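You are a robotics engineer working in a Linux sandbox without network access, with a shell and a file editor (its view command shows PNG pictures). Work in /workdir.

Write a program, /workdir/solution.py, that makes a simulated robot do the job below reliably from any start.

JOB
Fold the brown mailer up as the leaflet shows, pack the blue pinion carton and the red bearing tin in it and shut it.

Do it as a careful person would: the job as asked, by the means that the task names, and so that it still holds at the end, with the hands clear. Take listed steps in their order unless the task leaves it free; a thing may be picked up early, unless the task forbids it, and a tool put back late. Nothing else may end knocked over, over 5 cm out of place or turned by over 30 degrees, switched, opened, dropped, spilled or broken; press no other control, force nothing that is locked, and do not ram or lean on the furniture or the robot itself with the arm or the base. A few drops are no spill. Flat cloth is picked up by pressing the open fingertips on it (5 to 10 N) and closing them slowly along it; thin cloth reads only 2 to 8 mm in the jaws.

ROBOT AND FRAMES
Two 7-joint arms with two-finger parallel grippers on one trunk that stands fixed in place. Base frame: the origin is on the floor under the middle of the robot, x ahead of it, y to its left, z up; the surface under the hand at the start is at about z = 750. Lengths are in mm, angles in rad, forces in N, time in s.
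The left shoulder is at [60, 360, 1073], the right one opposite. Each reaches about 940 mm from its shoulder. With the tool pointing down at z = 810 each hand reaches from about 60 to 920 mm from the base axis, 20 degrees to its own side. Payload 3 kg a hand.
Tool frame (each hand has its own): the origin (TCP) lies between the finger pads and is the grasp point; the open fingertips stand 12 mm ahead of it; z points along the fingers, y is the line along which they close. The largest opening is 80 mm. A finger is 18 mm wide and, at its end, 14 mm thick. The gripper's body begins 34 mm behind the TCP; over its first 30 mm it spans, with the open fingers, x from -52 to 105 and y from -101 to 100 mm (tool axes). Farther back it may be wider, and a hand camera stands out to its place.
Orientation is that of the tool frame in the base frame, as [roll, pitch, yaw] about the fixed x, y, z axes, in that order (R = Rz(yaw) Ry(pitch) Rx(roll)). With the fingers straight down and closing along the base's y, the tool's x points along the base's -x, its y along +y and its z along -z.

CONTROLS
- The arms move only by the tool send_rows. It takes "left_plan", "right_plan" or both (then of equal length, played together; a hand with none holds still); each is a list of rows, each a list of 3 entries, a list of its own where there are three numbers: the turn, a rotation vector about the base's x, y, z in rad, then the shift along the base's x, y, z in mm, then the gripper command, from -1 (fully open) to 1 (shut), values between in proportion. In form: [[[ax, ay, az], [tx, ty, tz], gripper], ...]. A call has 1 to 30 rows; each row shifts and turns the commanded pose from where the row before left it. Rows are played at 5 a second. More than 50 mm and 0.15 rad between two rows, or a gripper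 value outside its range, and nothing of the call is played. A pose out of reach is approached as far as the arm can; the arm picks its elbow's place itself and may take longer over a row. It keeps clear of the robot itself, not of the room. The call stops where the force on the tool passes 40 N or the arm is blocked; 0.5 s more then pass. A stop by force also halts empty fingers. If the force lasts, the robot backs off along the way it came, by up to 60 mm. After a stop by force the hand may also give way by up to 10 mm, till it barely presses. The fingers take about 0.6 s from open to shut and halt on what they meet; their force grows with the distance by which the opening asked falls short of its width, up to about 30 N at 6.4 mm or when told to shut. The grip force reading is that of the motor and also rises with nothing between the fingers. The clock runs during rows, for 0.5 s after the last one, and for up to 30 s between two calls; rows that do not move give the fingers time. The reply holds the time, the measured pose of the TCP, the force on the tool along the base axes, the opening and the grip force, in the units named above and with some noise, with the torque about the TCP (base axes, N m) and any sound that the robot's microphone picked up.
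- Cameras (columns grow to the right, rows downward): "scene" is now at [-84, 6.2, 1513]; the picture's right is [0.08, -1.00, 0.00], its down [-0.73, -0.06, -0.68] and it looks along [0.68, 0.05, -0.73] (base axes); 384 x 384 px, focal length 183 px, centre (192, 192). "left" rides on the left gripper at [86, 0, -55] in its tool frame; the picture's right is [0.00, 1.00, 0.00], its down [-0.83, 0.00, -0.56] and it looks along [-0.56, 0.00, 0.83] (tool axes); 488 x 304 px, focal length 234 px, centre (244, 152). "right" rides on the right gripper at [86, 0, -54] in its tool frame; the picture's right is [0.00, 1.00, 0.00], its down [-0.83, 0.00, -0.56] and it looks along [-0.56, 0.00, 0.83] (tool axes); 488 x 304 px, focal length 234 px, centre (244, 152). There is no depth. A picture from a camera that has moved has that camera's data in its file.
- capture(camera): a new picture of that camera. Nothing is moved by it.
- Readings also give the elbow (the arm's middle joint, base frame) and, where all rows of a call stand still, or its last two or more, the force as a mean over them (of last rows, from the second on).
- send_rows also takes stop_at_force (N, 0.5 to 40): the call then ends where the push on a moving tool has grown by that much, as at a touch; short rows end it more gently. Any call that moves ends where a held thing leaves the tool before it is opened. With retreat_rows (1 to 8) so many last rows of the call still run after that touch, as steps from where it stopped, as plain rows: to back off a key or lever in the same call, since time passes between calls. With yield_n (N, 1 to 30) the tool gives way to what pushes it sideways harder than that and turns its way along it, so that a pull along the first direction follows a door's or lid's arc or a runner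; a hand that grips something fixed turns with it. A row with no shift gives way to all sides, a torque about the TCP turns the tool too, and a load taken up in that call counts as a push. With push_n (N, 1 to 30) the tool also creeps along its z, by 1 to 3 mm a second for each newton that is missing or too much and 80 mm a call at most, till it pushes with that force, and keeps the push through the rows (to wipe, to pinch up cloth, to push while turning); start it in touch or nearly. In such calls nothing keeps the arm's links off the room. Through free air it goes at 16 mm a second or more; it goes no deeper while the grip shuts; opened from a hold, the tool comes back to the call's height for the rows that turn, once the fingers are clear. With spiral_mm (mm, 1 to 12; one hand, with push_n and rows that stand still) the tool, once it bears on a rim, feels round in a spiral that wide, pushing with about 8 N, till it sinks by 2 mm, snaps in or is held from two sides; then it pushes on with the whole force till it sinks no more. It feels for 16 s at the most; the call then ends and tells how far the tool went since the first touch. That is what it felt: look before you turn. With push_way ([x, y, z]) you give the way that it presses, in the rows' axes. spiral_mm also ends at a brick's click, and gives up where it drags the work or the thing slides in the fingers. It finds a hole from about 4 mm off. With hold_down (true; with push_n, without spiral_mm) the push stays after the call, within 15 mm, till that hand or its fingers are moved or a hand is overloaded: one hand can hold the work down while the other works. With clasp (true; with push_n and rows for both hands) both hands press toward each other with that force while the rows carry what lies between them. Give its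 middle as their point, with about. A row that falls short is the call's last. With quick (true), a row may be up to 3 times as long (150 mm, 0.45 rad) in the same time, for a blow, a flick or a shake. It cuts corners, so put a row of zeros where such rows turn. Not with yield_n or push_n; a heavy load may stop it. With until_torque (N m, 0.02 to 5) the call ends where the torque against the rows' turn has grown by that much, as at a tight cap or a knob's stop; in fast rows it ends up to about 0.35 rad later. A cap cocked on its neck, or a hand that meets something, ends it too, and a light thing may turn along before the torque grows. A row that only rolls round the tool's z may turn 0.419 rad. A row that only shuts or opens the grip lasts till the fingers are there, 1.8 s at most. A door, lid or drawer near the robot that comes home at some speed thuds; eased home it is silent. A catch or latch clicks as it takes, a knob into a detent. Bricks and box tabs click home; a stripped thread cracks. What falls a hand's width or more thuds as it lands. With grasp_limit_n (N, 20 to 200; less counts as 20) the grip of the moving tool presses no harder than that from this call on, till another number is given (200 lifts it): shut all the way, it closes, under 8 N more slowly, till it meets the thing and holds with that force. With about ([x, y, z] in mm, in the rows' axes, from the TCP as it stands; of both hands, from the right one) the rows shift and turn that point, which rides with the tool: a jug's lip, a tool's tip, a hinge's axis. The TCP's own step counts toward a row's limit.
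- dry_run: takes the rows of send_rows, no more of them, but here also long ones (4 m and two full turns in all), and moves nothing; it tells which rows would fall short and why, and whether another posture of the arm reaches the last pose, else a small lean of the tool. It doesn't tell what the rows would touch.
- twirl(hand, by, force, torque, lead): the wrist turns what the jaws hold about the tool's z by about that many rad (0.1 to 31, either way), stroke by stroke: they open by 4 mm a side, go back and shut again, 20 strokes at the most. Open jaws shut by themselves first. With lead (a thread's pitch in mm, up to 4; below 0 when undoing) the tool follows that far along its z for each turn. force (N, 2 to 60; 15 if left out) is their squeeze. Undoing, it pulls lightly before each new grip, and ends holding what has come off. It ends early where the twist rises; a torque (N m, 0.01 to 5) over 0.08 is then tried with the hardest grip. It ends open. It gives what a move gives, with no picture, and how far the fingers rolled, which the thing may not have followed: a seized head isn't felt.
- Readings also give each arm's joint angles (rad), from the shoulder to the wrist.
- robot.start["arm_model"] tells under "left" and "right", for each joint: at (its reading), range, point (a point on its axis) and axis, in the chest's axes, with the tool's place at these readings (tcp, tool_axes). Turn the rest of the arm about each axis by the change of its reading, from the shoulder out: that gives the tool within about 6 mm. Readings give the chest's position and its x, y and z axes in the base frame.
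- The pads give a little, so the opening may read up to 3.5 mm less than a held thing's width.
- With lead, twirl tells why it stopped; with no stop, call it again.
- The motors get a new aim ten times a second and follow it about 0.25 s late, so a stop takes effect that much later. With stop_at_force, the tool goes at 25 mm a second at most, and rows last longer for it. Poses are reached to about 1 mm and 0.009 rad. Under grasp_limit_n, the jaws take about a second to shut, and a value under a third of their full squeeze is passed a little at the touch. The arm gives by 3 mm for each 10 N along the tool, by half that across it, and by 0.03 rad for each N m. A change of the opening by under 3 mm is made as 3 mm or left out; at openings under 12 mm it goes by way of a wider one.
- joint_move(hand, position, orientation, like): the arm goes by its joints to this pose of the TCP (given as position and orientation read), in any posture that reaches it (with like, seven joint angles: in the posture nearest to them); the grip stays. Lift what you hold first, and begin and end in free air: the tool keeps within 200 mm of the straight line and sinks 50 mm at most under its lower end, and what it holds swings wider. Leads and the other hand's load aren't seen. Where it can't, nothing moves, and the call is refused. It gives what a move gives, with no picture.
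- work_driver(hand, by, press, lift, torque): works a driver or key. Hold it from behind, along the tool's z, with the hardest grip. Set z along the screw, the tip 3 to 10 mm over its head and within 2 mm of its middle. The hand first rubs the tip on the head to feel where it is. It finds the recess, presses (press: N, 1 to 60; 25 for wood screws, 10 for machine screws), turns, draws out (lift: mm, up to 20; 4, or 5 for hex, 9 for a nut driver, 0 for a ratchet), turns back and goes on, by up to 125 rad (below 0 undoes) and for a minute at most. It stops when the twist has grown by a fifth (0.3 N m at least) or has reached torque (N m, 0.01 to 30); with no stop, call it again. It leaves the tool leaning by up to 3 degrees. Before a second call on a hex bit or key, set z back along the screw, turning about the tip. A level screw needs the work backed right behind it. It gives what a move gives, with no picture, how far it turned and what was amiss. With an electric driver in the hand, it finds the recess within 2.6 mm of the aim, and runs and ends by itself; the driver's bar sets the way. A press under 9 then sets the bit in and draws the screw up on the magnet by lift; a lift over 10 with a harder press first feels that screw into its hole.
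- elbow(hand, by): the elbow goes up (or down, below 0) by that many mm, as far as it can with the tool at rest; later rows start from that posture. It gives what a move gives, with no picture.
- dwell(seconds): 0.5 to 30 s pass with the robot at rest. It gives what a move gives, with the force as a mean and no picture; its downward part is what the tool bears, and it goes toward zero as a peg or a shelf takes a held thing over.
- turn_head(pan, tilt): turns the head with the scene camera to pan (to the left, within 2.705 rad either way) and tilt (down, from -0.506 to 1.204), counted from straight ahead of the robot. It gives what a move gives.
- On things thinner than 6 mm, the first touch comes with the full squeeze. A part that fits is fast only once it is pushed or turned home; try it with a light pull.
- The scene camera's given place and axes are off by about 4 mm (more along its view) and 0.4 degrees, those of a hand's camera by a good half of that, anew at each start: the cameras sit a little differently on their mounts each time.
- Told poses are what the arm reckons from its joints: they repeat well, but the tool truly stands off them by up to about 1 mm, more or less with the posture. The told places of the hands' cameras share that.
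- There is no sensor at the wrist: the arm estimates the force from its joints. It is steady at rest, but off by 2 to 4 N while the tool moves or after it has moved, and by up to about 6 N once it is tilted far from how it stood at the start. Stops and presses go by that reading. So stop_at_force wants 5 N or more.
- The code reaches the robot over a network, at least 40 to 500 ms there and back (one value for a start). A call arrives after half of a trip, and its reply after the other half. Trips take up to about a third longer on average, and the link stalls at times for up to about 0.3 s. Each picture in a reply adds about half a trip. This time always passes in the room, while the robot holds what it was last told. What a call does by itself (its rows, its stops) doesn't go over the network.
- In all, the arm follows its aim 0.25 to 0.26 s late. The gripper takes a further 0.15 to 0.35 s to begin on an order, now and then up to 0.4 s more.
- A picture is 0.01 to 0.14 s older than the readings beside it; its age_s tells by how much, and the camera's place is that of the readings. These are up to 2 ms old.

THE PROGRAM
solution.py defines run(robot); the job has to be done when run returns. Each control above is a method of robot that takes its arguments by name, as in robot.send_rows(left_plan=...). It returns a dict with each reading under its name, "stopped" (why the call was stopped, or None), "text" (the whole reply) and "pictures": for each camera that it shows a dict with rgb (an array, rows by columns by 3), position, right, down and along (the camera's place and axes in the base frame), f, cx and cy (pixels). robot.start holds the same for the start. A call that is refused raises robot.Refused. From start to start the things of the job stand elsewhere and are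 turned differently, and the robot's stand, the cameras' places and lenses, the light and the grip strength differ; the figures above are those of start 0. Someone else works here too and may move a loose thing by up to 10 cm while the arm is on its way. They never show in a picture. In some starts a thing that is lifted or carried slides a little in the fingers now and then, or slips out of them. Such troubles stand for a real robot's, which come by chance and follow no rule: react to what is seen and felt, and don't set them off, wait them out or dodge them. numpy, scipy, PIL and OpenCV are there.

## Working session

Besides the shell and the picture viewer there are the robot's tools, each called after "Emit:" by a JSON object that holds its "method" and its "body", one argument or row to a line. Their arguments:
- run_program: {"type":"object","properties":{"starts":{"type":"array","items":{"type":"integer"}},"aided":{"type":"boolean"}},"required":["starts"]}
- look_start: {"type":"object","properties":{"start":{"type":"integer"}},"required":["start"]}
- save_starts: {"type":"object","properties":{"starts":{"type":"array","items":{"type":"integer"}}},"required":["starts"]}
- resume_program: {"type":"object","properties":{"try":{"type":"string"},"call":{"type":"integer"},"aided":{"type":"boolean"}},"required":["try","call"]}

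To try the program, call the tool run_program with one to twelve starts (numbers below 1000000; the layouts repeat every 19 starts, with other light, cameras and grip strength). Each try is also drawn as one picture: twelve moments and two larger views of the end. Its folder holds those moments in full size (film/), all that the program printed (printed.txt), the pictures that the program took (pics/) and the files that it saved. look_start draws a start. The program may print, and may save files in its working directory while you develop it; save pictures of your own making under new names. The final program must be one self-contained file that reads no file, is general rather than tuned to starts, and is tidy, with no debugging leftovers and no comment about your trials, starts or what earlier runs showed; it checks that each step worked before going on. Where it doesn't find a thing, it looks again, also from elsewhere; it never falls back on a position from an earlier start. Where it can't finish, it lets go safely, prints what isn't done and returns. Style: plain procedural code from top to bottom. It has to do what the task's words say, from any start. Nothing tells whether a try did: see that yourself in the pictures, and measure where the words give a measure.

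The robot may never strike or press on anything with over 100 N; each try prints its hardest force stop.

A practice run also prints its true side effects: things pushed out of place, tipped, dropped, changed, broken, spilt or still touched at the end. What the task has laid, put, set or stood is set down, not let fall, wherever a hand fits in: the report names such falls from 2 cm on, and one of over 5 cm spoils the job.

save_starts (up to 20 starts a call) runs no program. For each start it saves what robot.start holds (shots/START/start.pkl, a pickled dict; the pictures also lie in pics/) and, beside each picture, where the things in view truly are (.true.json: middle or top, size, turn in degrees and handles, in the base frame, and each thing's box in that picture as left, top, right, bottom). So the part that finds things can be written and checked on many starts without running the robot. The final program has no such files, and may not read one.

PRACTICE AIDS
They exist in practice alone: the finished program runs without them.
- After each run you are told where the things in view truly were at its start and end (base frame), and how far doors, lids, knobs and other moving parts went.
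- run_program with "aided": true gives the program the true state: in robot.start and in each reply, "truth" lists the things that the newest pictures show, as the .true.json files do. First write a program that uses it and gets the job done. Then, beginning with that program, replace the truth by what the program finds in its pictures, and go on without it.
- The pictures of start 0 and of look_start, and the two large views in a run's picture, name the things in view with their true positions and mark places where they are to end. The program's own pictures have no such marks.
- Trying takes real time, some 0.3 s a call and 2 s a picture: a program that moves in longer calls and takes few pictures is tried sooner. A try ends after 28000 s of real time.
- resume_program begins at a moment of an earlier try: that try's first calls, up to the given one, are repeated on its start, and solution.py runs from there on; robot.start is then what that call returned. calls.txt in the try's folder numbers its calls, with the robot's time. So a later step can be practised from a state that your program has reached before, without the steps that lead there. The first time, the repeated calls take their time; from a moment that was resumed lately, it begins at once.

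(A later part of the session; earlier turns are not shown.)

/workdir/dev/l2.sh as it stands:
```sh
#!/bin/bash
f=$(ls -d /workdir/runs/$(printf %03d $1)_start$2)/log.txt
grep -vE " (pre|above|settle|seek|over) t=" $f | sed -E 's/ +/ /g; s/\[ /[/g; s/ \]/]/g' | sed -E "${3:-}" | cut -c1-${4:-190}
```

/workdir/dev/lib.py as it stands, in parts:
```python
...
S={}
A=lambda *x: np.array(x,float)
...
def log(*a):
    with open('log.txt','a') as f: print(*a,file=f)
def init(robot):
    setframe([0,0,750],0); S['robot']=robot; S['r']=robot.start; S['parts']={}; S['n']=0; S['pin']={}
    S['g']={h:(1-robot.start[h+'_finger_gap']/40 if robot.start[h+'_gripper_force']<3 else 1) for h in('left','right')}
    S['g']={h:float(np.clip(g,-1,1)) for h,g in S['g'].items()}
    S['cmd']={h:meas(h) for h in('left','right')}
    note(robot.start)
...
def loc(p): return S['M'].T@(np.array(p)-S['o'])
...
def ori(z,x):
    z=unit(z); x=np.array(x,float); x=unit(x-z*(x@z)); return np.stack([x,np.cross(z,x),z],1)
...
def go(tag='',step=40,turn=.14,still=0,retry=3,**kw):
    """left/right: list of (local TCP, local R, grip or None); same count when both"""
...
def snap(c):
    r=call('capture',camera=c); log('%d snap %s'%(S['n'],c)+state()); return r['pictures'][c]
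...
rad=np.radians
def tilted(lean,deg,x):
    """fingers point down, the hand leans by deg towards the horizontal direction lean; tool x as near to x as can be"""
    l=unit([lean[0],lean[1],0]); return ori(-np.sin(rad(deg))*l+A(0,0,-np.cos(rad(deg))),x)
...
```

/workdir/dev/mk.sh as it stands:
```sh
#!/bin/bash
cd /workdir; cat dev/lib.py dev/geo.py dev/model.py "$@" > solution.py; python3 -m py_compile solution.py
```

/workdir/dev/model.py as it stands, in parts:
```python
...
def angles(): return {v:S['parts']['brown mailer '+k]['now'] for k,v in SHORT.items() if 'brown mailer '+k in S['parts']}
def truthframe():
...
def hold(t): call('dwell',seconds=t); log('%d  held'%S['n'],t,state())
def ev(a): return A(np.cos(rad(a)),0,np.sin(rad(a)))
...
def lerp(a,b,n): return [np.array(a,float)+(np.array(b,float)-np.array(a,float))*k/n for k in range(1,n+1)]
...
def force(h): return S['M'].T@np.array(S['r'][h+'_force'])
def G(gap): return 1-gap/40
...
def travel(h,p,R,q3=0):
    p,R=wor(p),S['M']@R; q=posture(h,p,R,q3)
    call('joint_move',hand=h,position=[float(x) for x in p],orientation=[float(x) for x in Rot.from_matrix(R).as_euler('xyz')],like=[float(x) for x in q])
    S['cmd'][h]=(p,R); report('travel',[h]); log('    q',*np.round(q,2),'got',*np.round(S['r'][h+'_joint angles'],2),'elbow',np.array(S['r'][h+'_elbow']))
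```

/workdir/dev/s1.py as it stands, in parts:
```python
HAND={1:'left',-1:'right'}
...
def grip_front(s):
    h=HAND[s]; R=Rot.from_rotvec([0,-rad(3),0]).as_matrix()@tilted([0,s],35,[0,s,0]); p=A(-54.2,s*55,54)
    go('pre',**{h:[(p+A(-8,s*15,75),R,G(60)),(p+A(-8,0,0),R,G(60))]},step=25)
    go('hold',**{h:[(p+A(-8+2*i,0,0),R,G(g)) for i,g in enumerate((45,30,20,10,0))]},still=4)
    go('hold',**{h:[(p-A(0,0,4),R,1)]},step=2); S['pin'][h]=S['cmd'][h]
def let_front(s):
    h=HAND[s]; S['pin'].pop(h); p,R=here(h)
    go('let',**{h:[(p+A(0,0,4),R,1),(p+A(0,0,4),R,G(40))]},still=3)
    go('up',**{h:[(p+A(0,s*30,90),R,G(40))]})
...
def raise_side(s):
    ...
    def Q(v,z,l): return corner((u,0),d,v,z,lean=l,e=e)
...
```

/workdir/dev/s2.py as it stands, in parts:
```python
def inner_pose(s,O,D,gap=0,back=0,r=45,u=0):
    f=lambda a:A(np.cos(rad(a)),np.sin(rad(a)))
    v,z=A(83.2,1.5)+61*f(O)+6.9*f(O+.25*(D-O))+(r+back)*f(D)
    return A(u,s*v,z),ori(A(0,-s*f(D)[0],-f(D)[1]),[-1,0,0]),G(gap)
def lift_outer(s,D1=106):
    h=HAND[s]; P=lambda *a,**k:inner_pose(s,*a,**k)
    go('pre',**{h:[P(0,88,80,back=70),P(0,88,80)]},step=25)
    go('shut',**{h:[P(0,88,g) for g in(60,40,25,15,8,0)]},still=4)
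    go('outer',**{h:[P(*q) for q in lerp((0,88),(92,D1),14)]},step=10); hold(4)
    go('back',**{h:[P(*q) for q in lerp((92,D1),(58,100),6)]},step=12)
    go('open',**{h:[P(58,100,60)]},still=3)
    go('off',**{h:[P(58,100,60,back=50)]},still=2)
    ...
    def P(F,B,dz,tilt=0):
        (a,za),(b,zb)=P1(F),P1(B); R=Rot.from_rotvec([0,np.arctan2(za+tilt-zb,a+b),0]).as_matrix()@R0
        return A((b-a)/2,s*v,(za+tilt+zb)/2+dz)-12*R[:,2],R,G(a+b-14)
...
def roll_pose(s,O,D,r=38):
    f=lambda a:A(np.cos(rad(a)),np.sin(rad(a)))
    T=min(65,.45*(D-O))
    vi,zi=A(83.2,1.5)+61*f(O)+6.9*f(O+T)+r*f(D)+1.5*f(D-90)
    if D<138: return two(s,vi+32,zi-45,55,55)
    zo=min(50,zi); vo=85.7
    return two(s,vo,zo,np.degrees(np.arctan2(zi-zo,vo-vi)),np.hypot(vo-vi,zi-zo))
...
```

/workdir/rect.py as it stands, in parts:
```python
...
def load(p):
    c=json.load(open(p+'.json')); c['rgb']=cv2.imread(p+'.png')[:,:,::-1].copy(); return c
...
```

```bash
cd /workdir; dev/l2.sh 33 5 's/F=[0-9].*lO/lO/; s/rO=1.*\|/|/'
```

```text
frame 433.4 -9.4 -2.9 n=13 res 0.6
1 close t=342 l p[0.3 77.6 38.1] e[0.3 -0.6 0.1] F[-1.5 3.2 2.9] g17.5 lO=90 lT=37 lI=129 rw=-1 | 1 1 1 y-0 t0
 129.1 [-0.1 73.4 39.] [0.2 67.4 17.] 6.7 36.7
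2 seat t=345 l p[0.6 77.6 34.2] e[0.6 -0.6 3.2] F[-0.1 4.1 7.2] g16.4 lO=90 lT=42 lI=127 rw=-1 | 1 1 1 y-0 t0
 126.6 [-0.1 74.4 38.] [0.1 69.4 16.] 4.1 42.1
3 tilt t=347 l p[0.4 80.1 33.3] e[0.4 -2.9 2.] F[-0. -1.7 3.6] g15.7 lO=90 lT=50 lI=124 rw=-1 | 1 2 1 y-0 t0
 123.6 [-0.2 76.4 37.] [-0.1 74.4 15.] 2.7 49.7
4 tilt t=349 l p[0.4 80.1 33.3] e[0.4 -2.9 2.] F[-0. -1.8 3.4] g15.7 lO=90 lT=50 lI=123 rw=-1 | 1 2 1 y-0 t0
 123.3 [-0.3 77.4 37.] [-0.1 74.4 15.] 2.6 50.3
5 pinch t=351 l p[0.3 81.1 33.2] e[0.3 -1.9 1.9] F[0.2 0.2 4.4] g13.6 lO=90 lT=54 lI=122 rw=-1 | 1 2 1 y-0 t0
 122.4 [0.7 78.5 37.] [-0.2 76.4 14.] 7.3 54.0
6 pinch t=353 l p[0.3 81.9 33.] e[0.3 -1.1 1.7] F[1.3 2.7 4.] g11.2 lO=90 lT=59 lI=120 rw=-1 | -0 2 1 y-0 t0
 120.4 [-0.4 79.4 36.] [-0.4 79.4 14.] 9.9 59.1
7 seat t=355 l p[0.3 81.8 32.8] e[0.3 -1.2 4.5] F[-2.9 4.8 13.2] g11.2 lO=90 lT=60 lI=119 rw=-1 | 1 2 1 y-0 t0
 119.3 [-0.4 79.4 36.] [-0.4 79.4 14.] 9.9 60.3
8 seat t=357 l p[0.5 81.7 32.7] e[0.5 -1.3 7.4] F[-2.5 7.1 20.4] g11.2 lO=90 lT=61 lI=119 rw=-1 | 1 2 1 y-0 t0
 118.7 [-0.4 79.4 36.] [-0.4 79.4 14.] 9.8 60.9
9 seat t=359 l p[0.5 81.5 31.9] e[0.5 -1.4 8.6] F[-4. 7.4 24.5] g11.5 lO=90 lT=68 lI=112 rw=-1 | 1 2 1 y-0 t0
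 112.2 [0.7 78.5 35.] [0.7 78.5 13.] 10.6 67.7
10 seat t=361 l p[1. 81.3 30.6] e[1. -1.6 9.3] F[-3.7 7.6 24.7] g11.9 lO=90 lT=82 lI=98 rw=-1 | 1 1 1 y-0 t0 heard: click
 98.5 [0.7 78.5 34.] [0.7 78.5 11.] 11.3 81.9
11 seat t=364 l p[1.3 81.2 29.3] e[1.3 -1.7 10.] F[-4.7 7.1 28.5] g11.9 lO=90 lT=94 lI=86 rw=-1 | 1 1 1 y-0 t0
 86.3 [0.7 78.5 32.] [0.7 78.5 10.] 11.6 94.1
12 ease t=366 l p[0.2 81.6 31.9] e[0.2 -1.4 -0.4] F[0.5 -0.4 -0.9] g11.2 lO=90 lT=94 lI=86 | -0 2 3 y1 t1
 86.1 [-0.3 78.4 35.] [-0.4 79.4 12.] 9.8 94.4
13 open t=368 l p[0.2 81.6 32.] e[0.2 -1.4 -0.3] F[0.4 -0.6 -0.9] g30.1 lO=90 lT=93 lI=86 | 1 2 2 y1 t0
 86.4 [-0.3 78.4 32.] [-0.3 78.4 10.] 0.1 93.0
14 snap left lO=90 lT=93 lI=86 | 1 2 2 y1 t0
15 up t=371 l p[-0.1 77.1 101.5] e[-0.1 -1.1 -0.5] F[-0.9 0.6 -0.6] g30.1 lO=90 lT=93 lI=86 | 1 2 1 y1 t0
16 snap left lO=90 lT=93 lI=86 | 1 2 1 y1 t0
17 up t=374 r p[-0.2 -81.6 83.4] e[0.5 -0.2 -0.3] F[-0.3 -0.9 0.2] g43.4 lO=90 lT=93 lI=86 | 1 2 1 y1 t0
18 up t=375 r p[-0.7 -81.4 131.1] e[0. 0. -0.6] F[0.7 -0.8 -0.3] g43.4 lO=90 lT=93 lI=86 Lid=-47 lw=-1 rw=-1 | 1 2 1 y1 t0
19 snap right lO=90 lT=93 lI=86 Lid=-47 lw=-1 rw=-1 | 1 2 1 y1 t0
20 held 5 lO=90 lT=93 lI=86 Lid=-47 lw=-1 rw=-1 | 1 2 1 y1 t0
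```

```bash
cd /workdir; tail -2 runs/033_start5/calls.txt; cat >> dev/s2.py <<'E'
def seat_pose(s,z,gap,tilt):
    R=tilted([0,s],-tilt,[-1,0,0]); return A(0,s*78.2,z+46)+34*R[:,2],R,G(gap)
def roll2(s,free=None):
    h=HAND[s]; P=lambda *a,**k:roll_pose(s,*a,**k); Q=lambda *a:seat_pose(s,*a)
    p,R,g=P(52,95)
    travel(h,p+A(0,s*40,90),R)
    go('pre',**{h:[(p+A(0,s*40,3),R,g)]},step=25)
    go('roll',**{h:[P(52,95),P(60,105),P(70,115),P(80,126),P(90,138)]},step=8,still=1)
    go('roll',**{h:[P(90,D) for D in(150,162,174,186,198)]},step=5,turn=.1,still=1)
    go('roll',**{h:[P(90,D) for D in(210,222,236,250)]},step=3,still=1)
    if free: free()
    go('roll',**{h:[P(90,262)]},step=3,still=1)
    for k in range(2): go('tilt',**{h:[Q(21,15,6)]},turn=.03,step=2,still=1)
    for g in(12,9): go('pinch',**{h:[Q(21,g,6)]},still=3)
    for z in(13,10,8,6,4):
        r=go('seat',**{h:[Q(z,9,6)]},step=1.5,still=1,retry=0)
        if 'click' in r['text']: break
    go('ease',**{h:[Q(20,9,6)]},step=2,still=1)
    go('open',**{h:[Q(20,36,6)]},still=3)
    go('up',**{h:[Q(100,36,0)]})
E
cat > dev/e18.py <<'E'

def run(robot):
    init(robot); truthframe()
    travel('right',A(-28,-222,150),tilted([0,-1],0,[0,-1,0]))
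    travel('left',A(-62,70,150),Rot.from_rotvec([0,-rad(3),0]).as_matrix()@tilted([0,1],35,[0,1,0])); snap('left'); truthframe()
    grip_front(1); raise_side(-1); snap('right'); truthframe()
    p,R,g=inner_pose(-1,0,88,80,back=70); travel('right',p,R)
    lift_outer(-1); snap('right'); truthframe()
    roll2(-1,lambda:let_front(1)); snap('right'); snap('left')
E
dev/mk.sh dev/s1.py dev/s2.py dev/e18.py
```

```text
152 375.8 s capture
153 382.1 s dwell
```

Emit:
{"method": "resume_program", "body": {
  "try": "033_start5",
  "call": 153,
  "aided": true
}}

```text
start 5: the program ran to its end; ended at 506 s after 51 calls; force stops 1, the hardest at 40 N; side effects: none; picture: runs/034_start5/film.png
truly, at the start (base frame, mm): brown mailer middle [434.0, -8.0, 751.0], turned -94.0 degrees; blue pinion carton middle [538.0, 269.0, 759.0], turned 21.0 degrees; brown mailer inside top [438.0, -8.0, 753.0], turned -94.0 degrees; red bearing tin middle [535.0, -203.0, 758.0], turned -56.0 degrees; brown mailer left inner wall middle [447.0, 172.0, 751.0], turned to -0.0 degrees (shut 90.0, open 0.0); brown mailer left wall top middle [444.0, 140.0, 751.0], turned to -0.0 degrees (shut 90.0, open 0.0); brown mailer left back ear middle [521.0, 89.0, 751.0], turned to 0.0 degrees (shut 90.0, open 0.0); brown mailer left outer wall middle [442.0, 106.0, 751.0], turned to -0.0 degrees (shut 90.0, open 0.0); brown mailer left lid wing middle [603.0, 75.0, 751.0], turned to 0.0 degrees (shut 90.0, open 0.0); brown mailer right lid wing middle [589.0, -113.0, 751.0], turned to 0.0 degrees (shut 90.0, open 0.0); parts scale middle [665.0, -500.0, 759.0], turned -90.0 degrees; yellow club t-shirt middle [511.0, 462.0, 802.0], its own corners (two of the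 hem, then the upper outer ends) [[631.0, 483.0, 805.0], [628.0, 418.0, 800.0], [541.0, 391.0, 801.0], [545.0, 534.0, 803.0]], the middle of its top edge [636.0, 462.0, 799.0], 27% lying open; brown mailer right back ear middle [507.0, -116.0, 751.0], turned to 0.0 degrees (shut 90.0, open 0.0); brown mailer right inner wall middle [421.0, -188.0, 751.0], turned to -0.0 degrees (shut 90.0, open 0.0); brown mailer left front ear middle [361.0, 100.0, 751.0], turned to -0.0 degrees (shut 90.0, open 0.0); folded yellow club t-shirt middle [531.0, 469.0, 781.0], turned -89.0 degrees
truly, at the end (base frame, mm): brown mailer middle [433.0, -9.0, 751.0], turned -92.0 degrees; brown mailer inside top [437.0, -9.0, 753.0], turned -92.0 degrees; red bearing tin middle [535.0, -203.0, 758.0], turned -56.0 degrees; brown mailer right wall top middle [430.0, -89.0, 813.0], turned to 79.5 degrees (shut 90.0, open 0.0); brown mailer right inner wall middle [430.0, -85.0, 784.0], turned to 99.7 degrees (shut 90.0, open 0.0); brown mailer right outer wall middle [430.0, -92.0, 782.0], turned to 89.6 degrees (shut 90.0, open 0.0); brown mailer right front ear middle [401.0, -88.0, 781.0], turned to 89.4 degrees (shut 90.0, open 0.0); brown mailer right back ear middle [459.0, -90.0, 781.0], turned to 89.4 degrees (shut 90.0, open 0.0); brown mailer right lid wing middle [519.0, -107.0, 846.0], turned to -1.3 degrees (shut 90.0, open 0.0); brown mailer left wall top middle [436.0, 71.0, 812.0], turned to 91.7 degrees (shut 90.0, open 0.0); brown mailer lid middle [522.0, -12.0, 846.0], turned to -46.6 degrees (shut 90.0, open 0.0); brown mailer left outer wall middle [437.0, 75.0, 782.0], turned to 89.5 degrees (shut 90.0, open 0.0); brown mailer left inner wall middle [436.0, 68.0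, 783.0], turned to 87.6 degrees (shut 90.0, open 0.0); brown mailer front wall middle [381.0, -7.0, 782.0], turned to 89.2 degrees (shut 90.0, open 0.0); brown mailer back wall middle [485.0, -11.0, 782.0], turned to 89.2 degrees (shut 90.0, open 0.0); brown mailer left lid wing middle [526.0, 82.0, 846.0], turned to -1.1 degrees (shut 90.0, open 0.0)
truly, parts that move: brown mailer left inner wall turns from 90 (shut) to 0 (open) degrees: -0 at the start, -0 to 129.1 on the way, 87.6 at the end; brown mailer left wall top turns from 90 (shut) to 0 (open) degrees: -0 at the start, -0 to 94.4 on the way, 91.7 at the end; brown mailer left back ear turns from 90 (shut) to 0 (open) degrees: 0 at the start, 0 to 90.1 on the way, 89.4 at the end; brown mailer left outer wall turns from 90 (shut) to 0 (open) degrees: -0 at the start, -0 to 90.5 on the way, 89.5 at the end; brown mailer left lid wing turns from 90 (shut) to 0 (open) degrees: 0 at the start, -1.2 to 0 on the way, -1.1 at the end; brown mailer right lid wing turns from 90 (shut) to 0 (open) degrees: 0 at the start, -3 to 0 on the way, -1.3 at the end; brown mailer right back ear turns from 90 (shut) to 0 (open) degrees: 0 at the start, 0 to 94.8 on the way, 89.4 at the end; brown mailer right inner wall turns from 90 (shut) to 0 (open) degrees: -0 at the start, -0 to 154.2 on the way, 99.7 at the end
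```

```bash
cd /workdir; dev/l2.sh 34 5 's/F=[0-9].*rbe=[0-9]+//; s/lO=.*lI=[0-9]+//; s/ (Lid|lw|rw)=-?[0-9]+//g; s/ e\[[^]]*\]//; s/\.[0-9]?([] ])/\1/g' 150
```

```text
frame 433 -6 -2 n=13 res 0.4
1 travel t=386 r p[-28 -222 149] F[-0 0 0] g43   tuck=20 | 0 -0 1 y0 t0
 q 0.37 -0.22 0 2.84 0 0.52 -1.16 got 0.38 -0.22 -0 2.84 -0 0.52 -1.15 elbow [71 -355 1399]
2 travel t=391 l p[-61 70 149] F[-1 0 0] g30 F=88 B=88 lfe=89 rfe=88 lbe=89  rO=1 | 0 -0 1 y0 t0
 q 0.73 -0.06 0.01 2.69 1.46 0.43 -2.24 got 0.74 -0.06 -0 2.69 1.46 0.43 -2.24 elbow [108 316 1393]
3 snap left F=88 B=88 lfe=89 rfe=88 lbe=89  | 0 -0 1 y0 t0
frame 433 -6 -2 n=10 res 0.4
5 hold t=397 l p[-54 55 53] F[-0 0 -0] g2   | -1 -0 3 y-1 t1
6 hold t=399 l p[-54 55 53] F[-2 2 12] g2   | -1 -0 2 y-1 t1
8 snap right   | -1 -0 2 y-1 t1
frame 432 -7 -2 n=12 res 0.8
10 touch t=405 r p[-27 -224 12] F[-0 -1 6] g12   | 0 -1 2 y-0 t1
 table at 0.40
11 ready t=406 r p[-27 -224 13] F[0 -0 0] g12   | 0 -1 2 y-0 t1
12 bite t=408 r p[-27 -218 12] F[0 -1 0] g12 STOP stopped in row 4 (right hand): limit at 40 N ; reset   | 1 0 2 y1 t1
13 repin t=409 l p[-53 55 53] F[-1 2 10] g2   | 1 0 3 y1 t1
14 bite t=411 r p[-28 -218 12] F[0 -3 0] g12   | 1 0 3 y1 t1
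15 bite t=412 r p[-27 -217 12] F[-0 -6 0] g12   | 1 1 3 y1 t1
16 down t=414 r p[-27 -217 12] F[-2 -7 7] g12   | 1 1 3 y1 t1
17 lift t=417 r p[-27 -185 60] F[-0 -2 3] g12   rT=13 rI=51 | 1 2 2 y1 t0
18 let t=420 r p[-27 -225 17] F[0 0 0] g12   rT=1 rI=23 | 1 1 2 y1 t1
19 fold t=423 r p[-27 -132 46] F[0 -0 1] g12   rO=4 rT=12 rI=121 | 1 1 2 y1 t1
20 flat t=426 r p[-28 -112 21] F[1 -4 0] g12   rT=21 rI=154 | 2 2 2 y1 t0
21 held 3   rT=21 rI=154 | 2 2 2 y1 t0
22 back t=433 r p[-28 -195 151] F[0 -0 0] g12   rT=8 rI=90 | 1 1 2 y1 t0
23 snap right   rT=8 rI=90 | 1 1 2 y1 t0
frame 434 -6 -2 n=9 res 0.4
24 travel t=439 r p[0 -154 118] F[0 0 0] g12   rT=8 rI=90 | -0 -1 2 y0 t0
 q 0.49 0.02 0 2.68 0.07 0.42 0.47 got 0.31 0.02 0.18 2.68 0.06 0.42 0.48 elbow [140 -318 1387]
26 shut t=446 r p[-0 -152 49] F[0 -2 -0] g2   rT=6 rI=83 | -0 -1 2 y0 t0
27 outer t=450 r p[0 -69 114] F[-1 -4 3] g2   rO=90 rT=6 rI=10 | -0 -1 2 y0 t0
28 held 4   rO=90 rT=6 rI=10 | -0 -0 2 y0 t0
29 back t=458 r p[0 -110 105] F[1 -2 2] g2   rO=58 rT=7 rI=37 | -0 -0 2 y0 t0
30 open t=461 r p[0 -110 105] F[-0 -0 0] g59   rO=50 rT=7 rI=36 | -0 -1 2 y0 t1
31 off t=463 r p[-0 -101 153] F[-0 -0 -0] g59   rO=50 rT=7 rI=36 | -0 -1 2 y0 t1
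32 snap right   rO=50 rT=7 rI=36 | -0 -1 2 y0 t1
frame 433 -6 -2 n=12 res 0.8
33 travel t=467 r p[-0 -186 168] F[-1 -0 0] g59 F=88 B=88 rfe=90 lbe=89  rT=7 rI=36 | 1 -0 2 y0 t1
 q 0.13 -0.08 0 2.72 1.38 0.96 -0.96 got -0.02 -0.08 0.15 2.72 1.39 0.98 -0.97 elbow [116 -349 1395]
35 roll t=473 r p[-0 -79 79] F[-0 -1 2] g54   rO=89 rT=8 rI=53 | 1 -0 2 y0 t1
36 roll t=477 r p[-0 -65 66] F[-0 -1 0] g45   rO=89 rT=13 rI=97 | 1 -0 2 y0 t1
37 roll t=480 r p[0 -72 44] F[-0 1 3] g22   rO=90 rT=19 rI=137 | 1 1 1 y0 t0
38 let t=482 l p[-53 54 53] F[-0 0 0] g39   rO=90 rT=20 rI=136 | 1 -0 1 y0 t0
39 up t=484 l p[-54 84 139] F[-0 -0 0] g39   rO=90 rT=20 rI=136 | 1 -1 1 y0 t0
40 roll t=486 r p[-0 -77 42] F[0 1 4] g18   rO=90 rT=29 rI=133 | -0 -2 2 y0 t0
41 tilt t=488 r p[0 -81 35] F[0 0 5] g16   rO=90 rT=45 rI=126 | 1 -4 1 y0 t0
42 tilt t=489 r p[0 -81 35] F[0 0 3] g15   rO=90 rT=47 rI=125 | 1 -4 1 y0 t0
43 pinch t=492 r p[0 -81 33] F[0 -1 2] g13   rO=90 rT=52 rI=123 | 1 -3 1 y0 t0
44 pinch t=494 r p[0 -81 33] F[0 -1 0] g10   rO=90 rT=58 rI=121 | 1 -2 2 y0 t0
45 seat t=496 r p[0 -81 32] F[-1 -5 18] g10   rO=90 rT=62 rI=118 | 1 -1 1 y0 t0
46 seat t=498 r p[0 -81 30] F[-1 -7 21] g11   rO=90 rT=81 rI=99 | 1 -1 2 y0 t0 heard: click
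47 ease t=501 r p[0 -81 33] F[0 -1 -0] g10   rO=90 rT=81 rI=99 | -0 -2 3 y0 t1
48 open t=503 r p[0 -81 33] F[0 -1 -1] g35   rO=90 rT=80 rI=100 | -0 -2 1 y0 t0
49 up t=504 r p[-0 -78 112] F[0 -0 -0] g35   rO=90 rT=80 rI=100 | -0 -2 1 y0 t0
50 snap right   rO=90 rT=80 rI=100 | -0 -2 1 y0 t0
51 snap left   rO=90 rT=80 rI=100 | -0 -2 1 y0 t0
```

```bash
cd /workdir; tail -1 runs/034_start5/calls.txt; cat > dev/s3.py <<'E'

def pack(s,name,height,width):
    h=HAND[s]; t=S['parts'][name]; c=loc(t['centre']); c[2]=0
    a=rad(t['yaw'])-np.arctan2(S['M'][1,0],S['M'][0,0]) if s>0 else 0
    a=(a+np.pi/2)%np.pi-np.pi/2; R=tilted([1,0],0,[-np.cos(a),-np.sin(a),0]); z=height-10+12
    travel(h,c+A(0,0,150),R); snap(h)
    go('down',**{h:[(c+A(0,0,150),R,-1),(c+A(0,0,z),R,-1)]},step=25,still=1)
    go('grip',**{h:[(c+A(0,0,z),R,1)]},still=2)
    go('lift',**{h:[(c+A(0,0,120),R,1)]},step=20); hold(1); log('   weight',force(h))
    q=A(4,s*31,0)
    go('carry',**{h:[(A(4,c[1]*.6,125),V,1),(q+A(0,0,110),V,1),(q+A(0,0,34.5),V,1)]},step=20,still=2)
    go('let',**{h:[(q+A(0,0,34.5),V,G(width+7))]},still=2)
    go('up',**{h:[(q+A(0,0,130),V,G(width+7))]},step=20); snap(h); log('   at',loc(S['parts'][name]['centre']),S['parts'][name]['yaw'],S['parts'][name]['tilt'])
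    go('away',**{h:[(A(0,s*260,200),V,-1)]})
def tuck_pose(s,l,t,gap=0,back=0,press=0):
    """l: direction of the lid, t: direction of the tuck"""
    z=-(np.cos(rad(40))*ev(t)+np.sin(rad(40))*A(0,s,0))
    return A(52.3,s*45,62.5)+(99.6-press)*ev(l)+32*ev(t)-back*z,ori(z,A(0,s,0)),G(gap)
def wing_push(s,l,w,out=0):
    n=ev(l+90); vv=A(0,s,0); c,sn=np.cos(rad(w)),np.sin(rad(w))
    z=-(np.cos(rad(22))*vv+np.sin(rad(22))*ev(l)); R=ori(z,ev(l))
    r,edge=(44,0) if w<=90 else (30,14)
    P=A(52.3,s*72,62.5)+55*ev(l)+r*(c*vv+sn*n)+(1.5+out)*(sn*vv-c*n)
    return P+(35+edge)*n-R@A(-8.8,0,12)*1,R,G(70)
def wing(s,l=90,wmax=157):
    h=HAND[s]; P=lambda *a,**k:wing_push(s,l,*a,**k)
    p,R,g=P(0,10); travel(h,p+A(0,s*70,40),R)
    go('pre',**{h:[(p+A(0,s*70,40),R,g),(p+A(0,s*40,0),R,g),P(0,10)]},step=25,still=1)
    go('wing',**{h:[P(w) for w in(0,15,30,45,60,75,90)]},step=10)
    go('wing',**{h:[P(w) for w in(105,120,135,147,wmax)]},step=8); hold(3)
    go('back',**{h:[P(w) for w in(140,120,100)]+[P(90,15),(P(90,15)[0]+A(0,s*90,60),R,g)]},step=15,still=1)
def take_tuck(s,l1=90):
    h=HAND[s]; an=angles(); l=an['B']+an['Lid']; t=l+an['tuck']; P=lambda *a,**k:tuck_pose(s,*a,**k)
    p,R,g=P(l,t,60,70); travel(h,p,R)
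    go('pre',**{h:[P(l,t,60,70),P(l,t,60)]},step=20)
    go('shut',**{h:[P(l,t,g) for g in(45,30,20,10,0)]},still=4)
    go('raise',**{h:[P(*q) for q in lerp((l,t),((l+l1)/2,(t+l1+15)/2),4)]},step=10,still=1)
    go('raise',**{h:[P(*q) for q in lerp(((l+l1)/2,(t+l1+15)/2),(l1,l1+15),4)]},step=10,still=1)
    go('press',**{h:[P(l1,l1+15,press=3)]},step=2,still=1)
E
cat > dev/e19.py <<'E'

def run(robot):
    init(robot); truthframe(); snap('scene')
    go('away',right=[(A(0,-260,200),V,-1)])
    pack(1,'blue pinion carton',18,48); truthframe()
    pack(-1,'red bearing tin',17,50); truthframe()
    travel('left',A(90,60,260),tilted([0,1],20,[0,1,0])); snap('left'); truthframe()
    take_tuck(1); snap('left')
    wing(-1); snap('right')
E
dev/mk.sh dev/s1.py dev/s2.py dev/s3.py dev/e19.py
```

```text
204 505.6 s capture
```

Emit:
{"method": "resume_program", "body": {
  "try": "034_start5",
  "call": 204,
  "aided": true
}}

```text
start 5: the program ran to its end; ended at 611 s after 46 calls; force stops 9, the hardest at 63 N; side effects: spares mailer flap is still touched; red bearing tin was let fall 4 cm into its place; picture: runs/035_start5/film.png
truly, at the start (base frame, mm): brown mailer middle [434.0, -8.0, 751.0], turned -94.0 degrees; blue pinion carton middle [538.0, 269.0, 759.0], turned 21.0 degrees; brown mailer inside top [438.0, -8.0, 753.0], turned -94.0 degrees; red bearing tin middle [535.0, -203.0, 758.0], turned -56.0 degrees; brown mailer left inner wall middle [447.0, 172.0, 751.0], turned to -0.0 degrees (shut 90.0, open 0.0); brown mailer left wall top middle [444.0, 140.0, 751.0], turned to -0.0 degrees (shut 90.0, open 0.0); brown mailer left back ear middle [521.0, 89.0, 751.0], turned to 0.0 degrees (shut 90.0, open 0.0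); brown mailer left outer wall middle [442.0, 106.0, 751.0], turned to -0.0 degrees (shut 90.0, open 0.0); brown mailer left lid wing middle [603.0, 75.0, 751.0], turned to 0.0 degrees (shut 90.0, open 0.0); brown mailer right lid wing middle [589.0, -113.0, 751.0], turned to 0.0 degrees (shut 90.0, open 0.0); parts scale middle [665.0, -500.0, 759.0], turned -90.0 degrees; yellow club t-shirt middle [511.0, 462.0, 802.0], its own corners (two of the hem, then the upper outer ends) [[631.0, 483.0, 805.0], [628.0, 418.0, 800.0], [541.0, 391.0, 801.0], [545.0, 534.0, 803.0]], the middle of its top edge [636.0, 462.0, 799.0], 27% lying open; brown mailer right back ear middle [507.0, -116.0, 751.0], turned to 0.0 degrees (shut 90.0, open 0.0); brown mailer right inner wall middle [421.0, -188.0, 751.0], turned to -0.0 degrees (shut 90.0, open 0.0); brown mailer left front ear middle [361.0, 100.0, 751.0], turned to -0.0 degrees (shut 90.0, open 0.0); folded yellow club t-shirt middle [531.0, 469.0, 781.0], turned -89.0 degrees
truly, at the end (base frame, mm): brown mailer middle [401.0, 24.0, 752.0], turned -102.0 degrees; blue pinion carton middle [414.0, 43.0, 763.0], turned -12.0 degrees; brown mailer inside top [405.0, 23.0, 754.0], turned -102.0 degrees; red bearing tin middle [376.0, -16.0, 762.0], turned -141.0 degrees; brown mailer tuck flap middle [468.0, 8.0, 936.0], turned to 29.4 degrees (shut 90.0, open 0.0); brown mailer lid middle [463.0, 9.0, 861.0], turned to -15.2 degrees (shut 90.0, open 0.0); brown mailer left lid wing middle [484.0, 101.0, 862.0], turned to -1.0 degrees (shut 90.0, open 0.0); brown mailer right lid wing middle [428.0, -53.0, 867.0], turned to 99.8 degrees (shut 90.0, open 0.0); brown mailer left wall top middle [419.0, 102.0, 813.0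], turned to 91.0 degrees (shut 90.0, open 0.0); brown mailer back wall middle [451.0, 12.0, 783.0], turned to 90.7 degrees (shut 90.0, open 0.0); brown mailer right wall top middle [384.0, -55.0, 812.0], turned to 93.4 degrees (shut 90.0, open 0.0); brown mailer left inner wall middle [418.0, 98.0, 784.0], turned to 88.3 degrees (shut 90.0, open 0.0); brown mailer right outer wall middle [383.0, -58.0, 782.0], turned to 89.6 degrees (shut 90.0, open 0.0); brown mailer left front ear middle [390.0, 108.0, 782.0], turned to 89.4 degrees (shut 90.0, open 0.0); brown mailer right inner wall middle [385.0, -51.0, 783.0], turned to 85.9 degrees (shut 90.0, open 0.0); brown mailer right front ear middle [356.0, -49.0, 781.0], turned to 89.4 degrees (shut 90.0, open 0.0)
truly, parts that move: brown mailer left inner wall turns from 90 (shut) to 0 (open) degrees: -0 at the start, -0 to 88.3 on the way, 88.3 at the end; brown mailer left wall top turns from 90 (shut) to 0 (open) degrees: -0 at the start, -0 to 93 on the way, 91 at the end; brown mailer left back ear turns from 90 (shut) to 0 (open) degrees: 0 at the start, 0 to 89.4 on the way, 89.4 at the end; brown mailer left outer wall turns from 90 (shut) to 0 (open) degrees: -0 at the start, -0 to 89.5 on the way, 89.5 at the end; brown mailer left lid wing turns from 90 (shut) to 0 (open) degrees: 0 at the start, -1.2 to 0 on the way, -1 at the end; brown mailer right lid wing turns from 90 (shut) to 0 (open) degrees: 0 at the start, -3 to 172 on the way, 99.8 at the end; brown mailer right back ear turns from 90 (shut) to 0 (open) degrees: 0 at the start, 0 to 90.1 on the way, 89.4 at the end; brown mailer right inner wall turns from 90 (shut) to 0 (open) degrees: -0 at the start, -0 to 154.2 on the way, 85.9 at the end
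```

```bash
cd /workdir; dev/l2.sh 35 5 's/ (F|[lr](fe|be|O|T|I))=-?[0-9]+//g; s/ e\[[^]]*\]//; /weight/!s/\.[0-9]?([] ])/\1/g' 150
```

```text
frame 433 -8 -2 n=10 res 0.5
1 snap scene B=89 Lid=-47 rw=-1 | -0 -0 1 y0 t0
2 away t=509 r p[0 -260 199] F[1 0 -0] g79 B=89 Lid=-47 lw=-1 | -0 -0 1 y0 t0
3 travel t=514 l p[93 281 149] F[-1 -0 -0] g39 lw=-1 rw=-1 | -0 -0 1 y0 t0
 q 0.19 0 0 2.44 -0 0 0.55 got 0.21 0 -0.02 2.44 0.01 0 0.55 elbow [173 338 1379]
4 snap left lw=-1 rw=-1 | -0 -0 1 y0 t0
5 down t=518 l p[92 281 20] F[-0 0 0] g79 lw=-1 rw=-1 | -0 -0 1 y0 t0
6 grip t=520 l p[92 281 20] F[-0 0 0] g47 lw=-1 rw=-1 | -0 -0 1 y0 t0
7 lift t=523 l p[92 282 119] F[-0 -0 -1] g47 lw=-1 rw=-1 | -0 -0 1 y0 t0
8 held 1 lw=-1 rw=-1 | -0 -0 1 y0 t0
 weight [-0.6 -0.1 -1.2]
9 carry t=530 l p[4 31 34] F[0 0 -0] g47 B=89 Lid=-47 lw=-1 rw=-1 | -2 5 1 y-1 t0
10 let t=532 l p[4 31 34] F[0 0 -0] g55 B=89 Lid=-47 lw=-1 rw=-1 | -2 9 1 y-1 t0
11 up t=534 l p[4 31 130] F[-1 0 -0] g55 B=89 Lid=-47 tuck=20 lw=-1 | -2 9 1 y-1 t0
12 snap left B=89 Lid=-47 tuck=20 lw=-1 | -2 9 1 y-1 t0
 at [4 31 12] -2 0
13 away t=537 l p[-0 260 199] F[0 -0 -0] g80 lw=-1 rw=-1 | -2 9 1 y-1 t0
frame 432 -0 -2 n=7 res 0.5
14 travel t=539 r p[112 -197 150] F[0 -1 0] g79 B=89 Lid=-47 tuck=20 lw=-1 rw=-1 | -0 0 1 y-0 t0
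 q 0.32 0.14 0 2 -0 0.61 0.37 got 0.32 0.14 0 2.39 0 0.61 0.36 elbow [179 -320 1375]
15 snap right B=89 Lid=-47 tuck=20 lw=-1 rw=-1 | -0 0 1 y-0 t0
16 down t=543 r p[112 -197 19] F[-1 -0 -0] g79 B=89 Lid=-52 tuck=20 rw=-2 | -10 21 31 y-9 t36
17 grip t=545 r p[112 -197 19] F[-0 -0 -0] g48 B=89 Lid=-52 tuck=20 rw=-2 | -10 21 31 y-9 t36
18 lift t=547 r p[113 -197 119] F[0 -0 0] g48 B=90 Lid=-49 tuck=20 lw=-1 rw=-2 | -21 22 1 y-9 t0
19 held 1 B=90 Lid=-49 tuck=20 lw=-1 rw=-2 | -21 22 1 y-9 t0
 weight [-0.1 -0.7 0.]
20 carry t=554 r p[5 -28 75] F[0 -0 3] g48 STOP stopped in row 16 (right hand): limit at 43 N ; reset B=89 Lid=-48 tuck=20 rw=-1 | -12 24 1 y-9 t0
21 carry t=556 r p[6 -27 75] F[-0 -0 3] g48 STOP stopped in row 4 (right hand): limit at 46 N ; reset B=89 Lid=-48 rw=-1 | -12 24 1 y-9 t0
22 carry t=557 r p[6 -26 74] F[-0 -0 0] g48 STOP stopped in row 4 (right hand): limit at 60 N ; reset B=89 Lid=-48 rw=-1 | -11 24 1 y-9 t0
23 carry t=559 r p[9 -26 74] F[0 0 8] g48 STOP stopped in row 4 (right hand): limit at 63 N ; reset B=89 Lid=-48 rw=-1 | -11 23 1 y-9 t0
24 let t=560 r p[10 -25 74] F[-0 0 8] g49 STOP stopped in row 3 (right hand): limit at 43 N ; reset B=89 Lid=-48 rw=-1 | -10 23 1 y-9 t0
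25 let t=562 r p[10 -23 73] F[0 -0 8] g57 STOP stopped in row 4 (right hand): limit at 52 N ; reset B=89 Lid=-48 rw=-1 | -10 20 1 y-9 t0
26 let t=564 r p[11 -24 73] F[0 -1 9] g57 STOP stopped in row 4 (right hand): limit at 45 N ; reset B=89 Lid=-48 rw=-1 | -9 19 1 y-9 t0
27 let t=566 r p[11 -24 73] F[0 -0 10] g57 STOP stopped in row 4 (right hand): limit at 47 N ; reset B=89 Lid=-48 rw=-1 | -9 18 1 y-10 t0
28 up t=567 r p[3 -31 128] F[0 0 0] g57 B=89 Lid=-48 tuck=20 lw=-1 rw=-1 | -9 18 1 y-10 t0
29 snap right B=89 Lid=-48 tuck=20 lw=-1 rw=-1 | -9 18 1 y-10 t0
 at [-26 -23 11] -142 180
30 away t=570 r p[0 -260 198] F[0 -0 1] g80 lw=-1 rw=-1 | -9 18 1 y-10 t0
frame 423 17 -12 n=7 res 0.7
31 travel t=574 l p[90 60 260] F[-1 -0 0] g80 B=89 Lid=-48 tuck=20 lw=-1 rw=-1 | 0 0 1 y-0 t0
 q 0 0.06 0.01 2 0.46 0.84 -1.59 got 0 0.06 0 2 0.45 0.84 -1.59 elbow [147 311 1384]
32 snap left B=89 Lid=-48 tuck=20 lw=-1 rw=-1 | 0 0 1 y-0 t0
frame 423 17 -12 n=8 res 0.6
33 travel t=577 l p[167 89 203] F[-2 -1 2] g80 B=89 Lid=-48 tuck=20 lw=-1 rw=-1 | 0 0 1 y-0 t0
 q 0.28 0.56 0.01 1.63 0.73 1.44 -1.62 got 0.28 0.56 -0 1.63 0.74 1.44 -1.62 elbow [289 294 1295]
35 shut t=582 l p[141 44 156] F[-2 -1 3] g2 B=89 Lid=-48 tuck=20 lw=-1 rw=-1 | 0 0 1 y-0 t0
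36 raise t=585 l p[97 45 185] F[-2 -1 1] g2 B=90 Lid=-30 tuck=22 lw=-1 rw=-1 | -4 1 3 y-0 t2
37 raise t=588 l p[44 44 193] F[-1 -1 0] g2 B=91 Lid=-20 tuck=31 lw=-1 rw=-1 | -23 0 4 y1 t3
38 press t=590 l p[43 44 190] F[-0 -1 1] g2 B=91 Lid=-18 tuck=31 lw=-1 rw=-1 | -25 -0 2 y1 t1
39 snap left B=91 Lid=-18 tuck=31 lw=-1 rw=-1 | -25 -0 2 y1 t1
40 travel t=594 r p[28 -194 170] F[-1 0 1] g80 B=91 Lid=-18 tuck=31 lw=-1 rw=-1 | -26 -0 2 y-0 t1
 q 0.12 -0.08 0 2.83 1.73 1.09 0.42 got 0.18 -0.09 -0.07 2.83 1.73 1.08 0.42 elbow [114 -356 1395]
42 wing t=600 r p[-27 -82 130] F[1 -4 1] g70 B=91 Lid=-23 tuck=35 lw=-1 rw=96 | -35 5 4 y-1 t2
43 wing t=602 r p[-10 -53 129] F[-2 -2 0] g69 B=91 Lid=-16 tuck=30 lw=-1 rw=172 | -23 3 3 y1 t1
44 held 3 B=91 Lid=-16 tuck=30 lw=-1 rw=172 | -23 3 3 y1 t1
45 back t=610 r p[-26 -186 190] F[-0 -0 1] g70 B=91 Lid=-15 tuck=29 lw=-1 rw=100 | -24 1 2 y1 t0
46 snap right B=91 Lid=-15 tuck=29 lw=-1 rw=100 | -24 1 2 y1 t0
```

```bash
cd /workdir; cat > dev/lay.py <<'E'
import json,glob,numpy as np,cv2
L=[]
for n in range(19):
    th={}
    for f in glob.glob('shots/%d/pics/*.true.json'%n):
        for t in json.load(open(f))['things']: th[t['name']]=t
    L.append(th)
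if __name__=='__main__':
  ims=[]
  for n,th in enumerate(L):
    m=th['brown mailer']; a=np.radians(m['yaw']+90)
    im=np.full((330,390,3),255,np.uint8); P=lambda x,y:(int(195-y*.33),int(330-(x-100)*.37))
    half=[(-112,0),(-112,110),(-96,128),(-55,128),(-53,211),(53,211),(55,128),(96,128),(112,110),(115,75),(157,124),(188,124),(207,72),(267,68),(267,0)]
    pl=half+[(u,-v) for u,v in half[::-1]]
    cv2.fillPoly(im,[np.array([P(m['centre'][0]+u*np.cos(a)-v*np.sin(a),m['centre'][1]+u*np.sin(a)+v*np.cos(a)) for u,v in pl])],(90,150,200))
    cv2.polylines(im,[np.array([P(470+u,-15+v) for u,v in pl])],True,(0,150,0))
    for k,t in th.items():
        if k.startswith('brown mailer') or 'size' not in t or 'centre' not in t: continue
        b=np.radians(t.get('yaw',0)); c=t['centre']; s=t['size']
        q=np.array([P(c[0]+i*s[0]/2*np.cos(b)-j*s[1]/2*np.sin(b),c[1]+i*s[0]/2*np.sin(b)+j*s[1]/2*np.cos(b)) for i,j in((1,1),(1,-1),(-1,-1),(-1,1))])
        col=(255,0,0) if 'pinion' in k else (0,0,255) if 'bearing tin' in k else (0,200,200) if 'shirt' in k else (120,120,120)
        cv2.polylines(im,[q],True,col,2)
    sh=[t for k,t in th.items() if 'shirt' in k and 'centre' in t]
    cv2.putText(im,str(n),(5,20),0,.7,(0,0,0),2); cv2.rectangle(im,(0,0),(389,329),(0,0,0))
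    ims.append(im)
    c,t=th['blue pinion carton'],th['red bearing tin']
    print(n,m['centre'][:2],m['yaw']+90,'carton',c['centre'][:2],c['yaw'],'tin',t['centre'][:2],[(s['centre'],s.get('size')) for s in sh if 'size' in s][:1])
  ims.append(ims[-1]*0+255)
  cv2.imwrite('m.png',np.vstack([np.hstack(ims[i:i+5]) for i in range(0,20,5)]))
E
python3 dev/lay.py | sed 's/\.0//g'
```

```text
0 [379, -49] -20 carton [514, 220] 17 tin [555, -276] [([529, 411, 760], [215, 244, 21])]
1 [529, 60] -6 carton [690, 264] 13 tin [605, -180] [([629, 461, 760], [215, 244, 21])]
2 [555, 49] 4 carton [656, 228] -6 tin [680, -260] [([629, 411, 760], [215, 244, 21])]
3 [437, 77] -5 carton [540, 242] 0 tin [576, -269] [([529, 411, 760], [215, 244, 21])]
4 [456, 66] 9 carton [540, 242] 0 tin [564, -249] [([529, 411, 760], [215, 244, 21])]
5 [434, -8] -4 carton [538, 269] 21 tin [535, -203] [([531, 469, 781], [215, 244, 21])]
6 [526, -29] -18 carton [649, 218] -16 tin [718, -246] [([679, 411, 760], [215, 244, 21])]
7 [375, 25] 17 carton [540, 234] -2 tin [524, -238] [([529, 411, 760], [215, 244, 21])]
8 [544, 1] 20 carton [703, 262] 29 tin [700, -222] []
9 [551, 0] -30 carton [690, 213] -29 tin [662, -241] [([629, 411, 760], [215, 244, 21])]
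10 [470, 17] -37 carton [629, 260] -10 tin [590, -218] [([579, 461, 760], [215, 244, 21])]
11 [567, -16] 14 carton [675, 227] -23 tin [709, -241] []
12 [439, -45] 11 carton [525, 243] -1 tin [568, -238] [([531, 419, 781], [215, 244, 21])]
13 [474, -69] 7 carton [568, 216] -15 tin [614, -249] []
14 [470, 34] -24 carton [681, 210] 5 tin [623, -252] [([629, 411, 760], [215, 244, 21])]
15 [512, 77] -18 carton [643, 332] 18 tin [667, -140] [([629, 511, 760], [215, 244, 21])]
16 [558, -18] -12 carton [628, 243] 1 tin [671, -253] [([629, 411, 760], [215, 244, 21])]
17 [412, -20] -14 carton [569, 203] 21 tin [556, -254] [([529, 411, 760], [215, 244, 21])]
18 [423, 59] 11 carton [590, 242] 0 tin [617, -259] []
```

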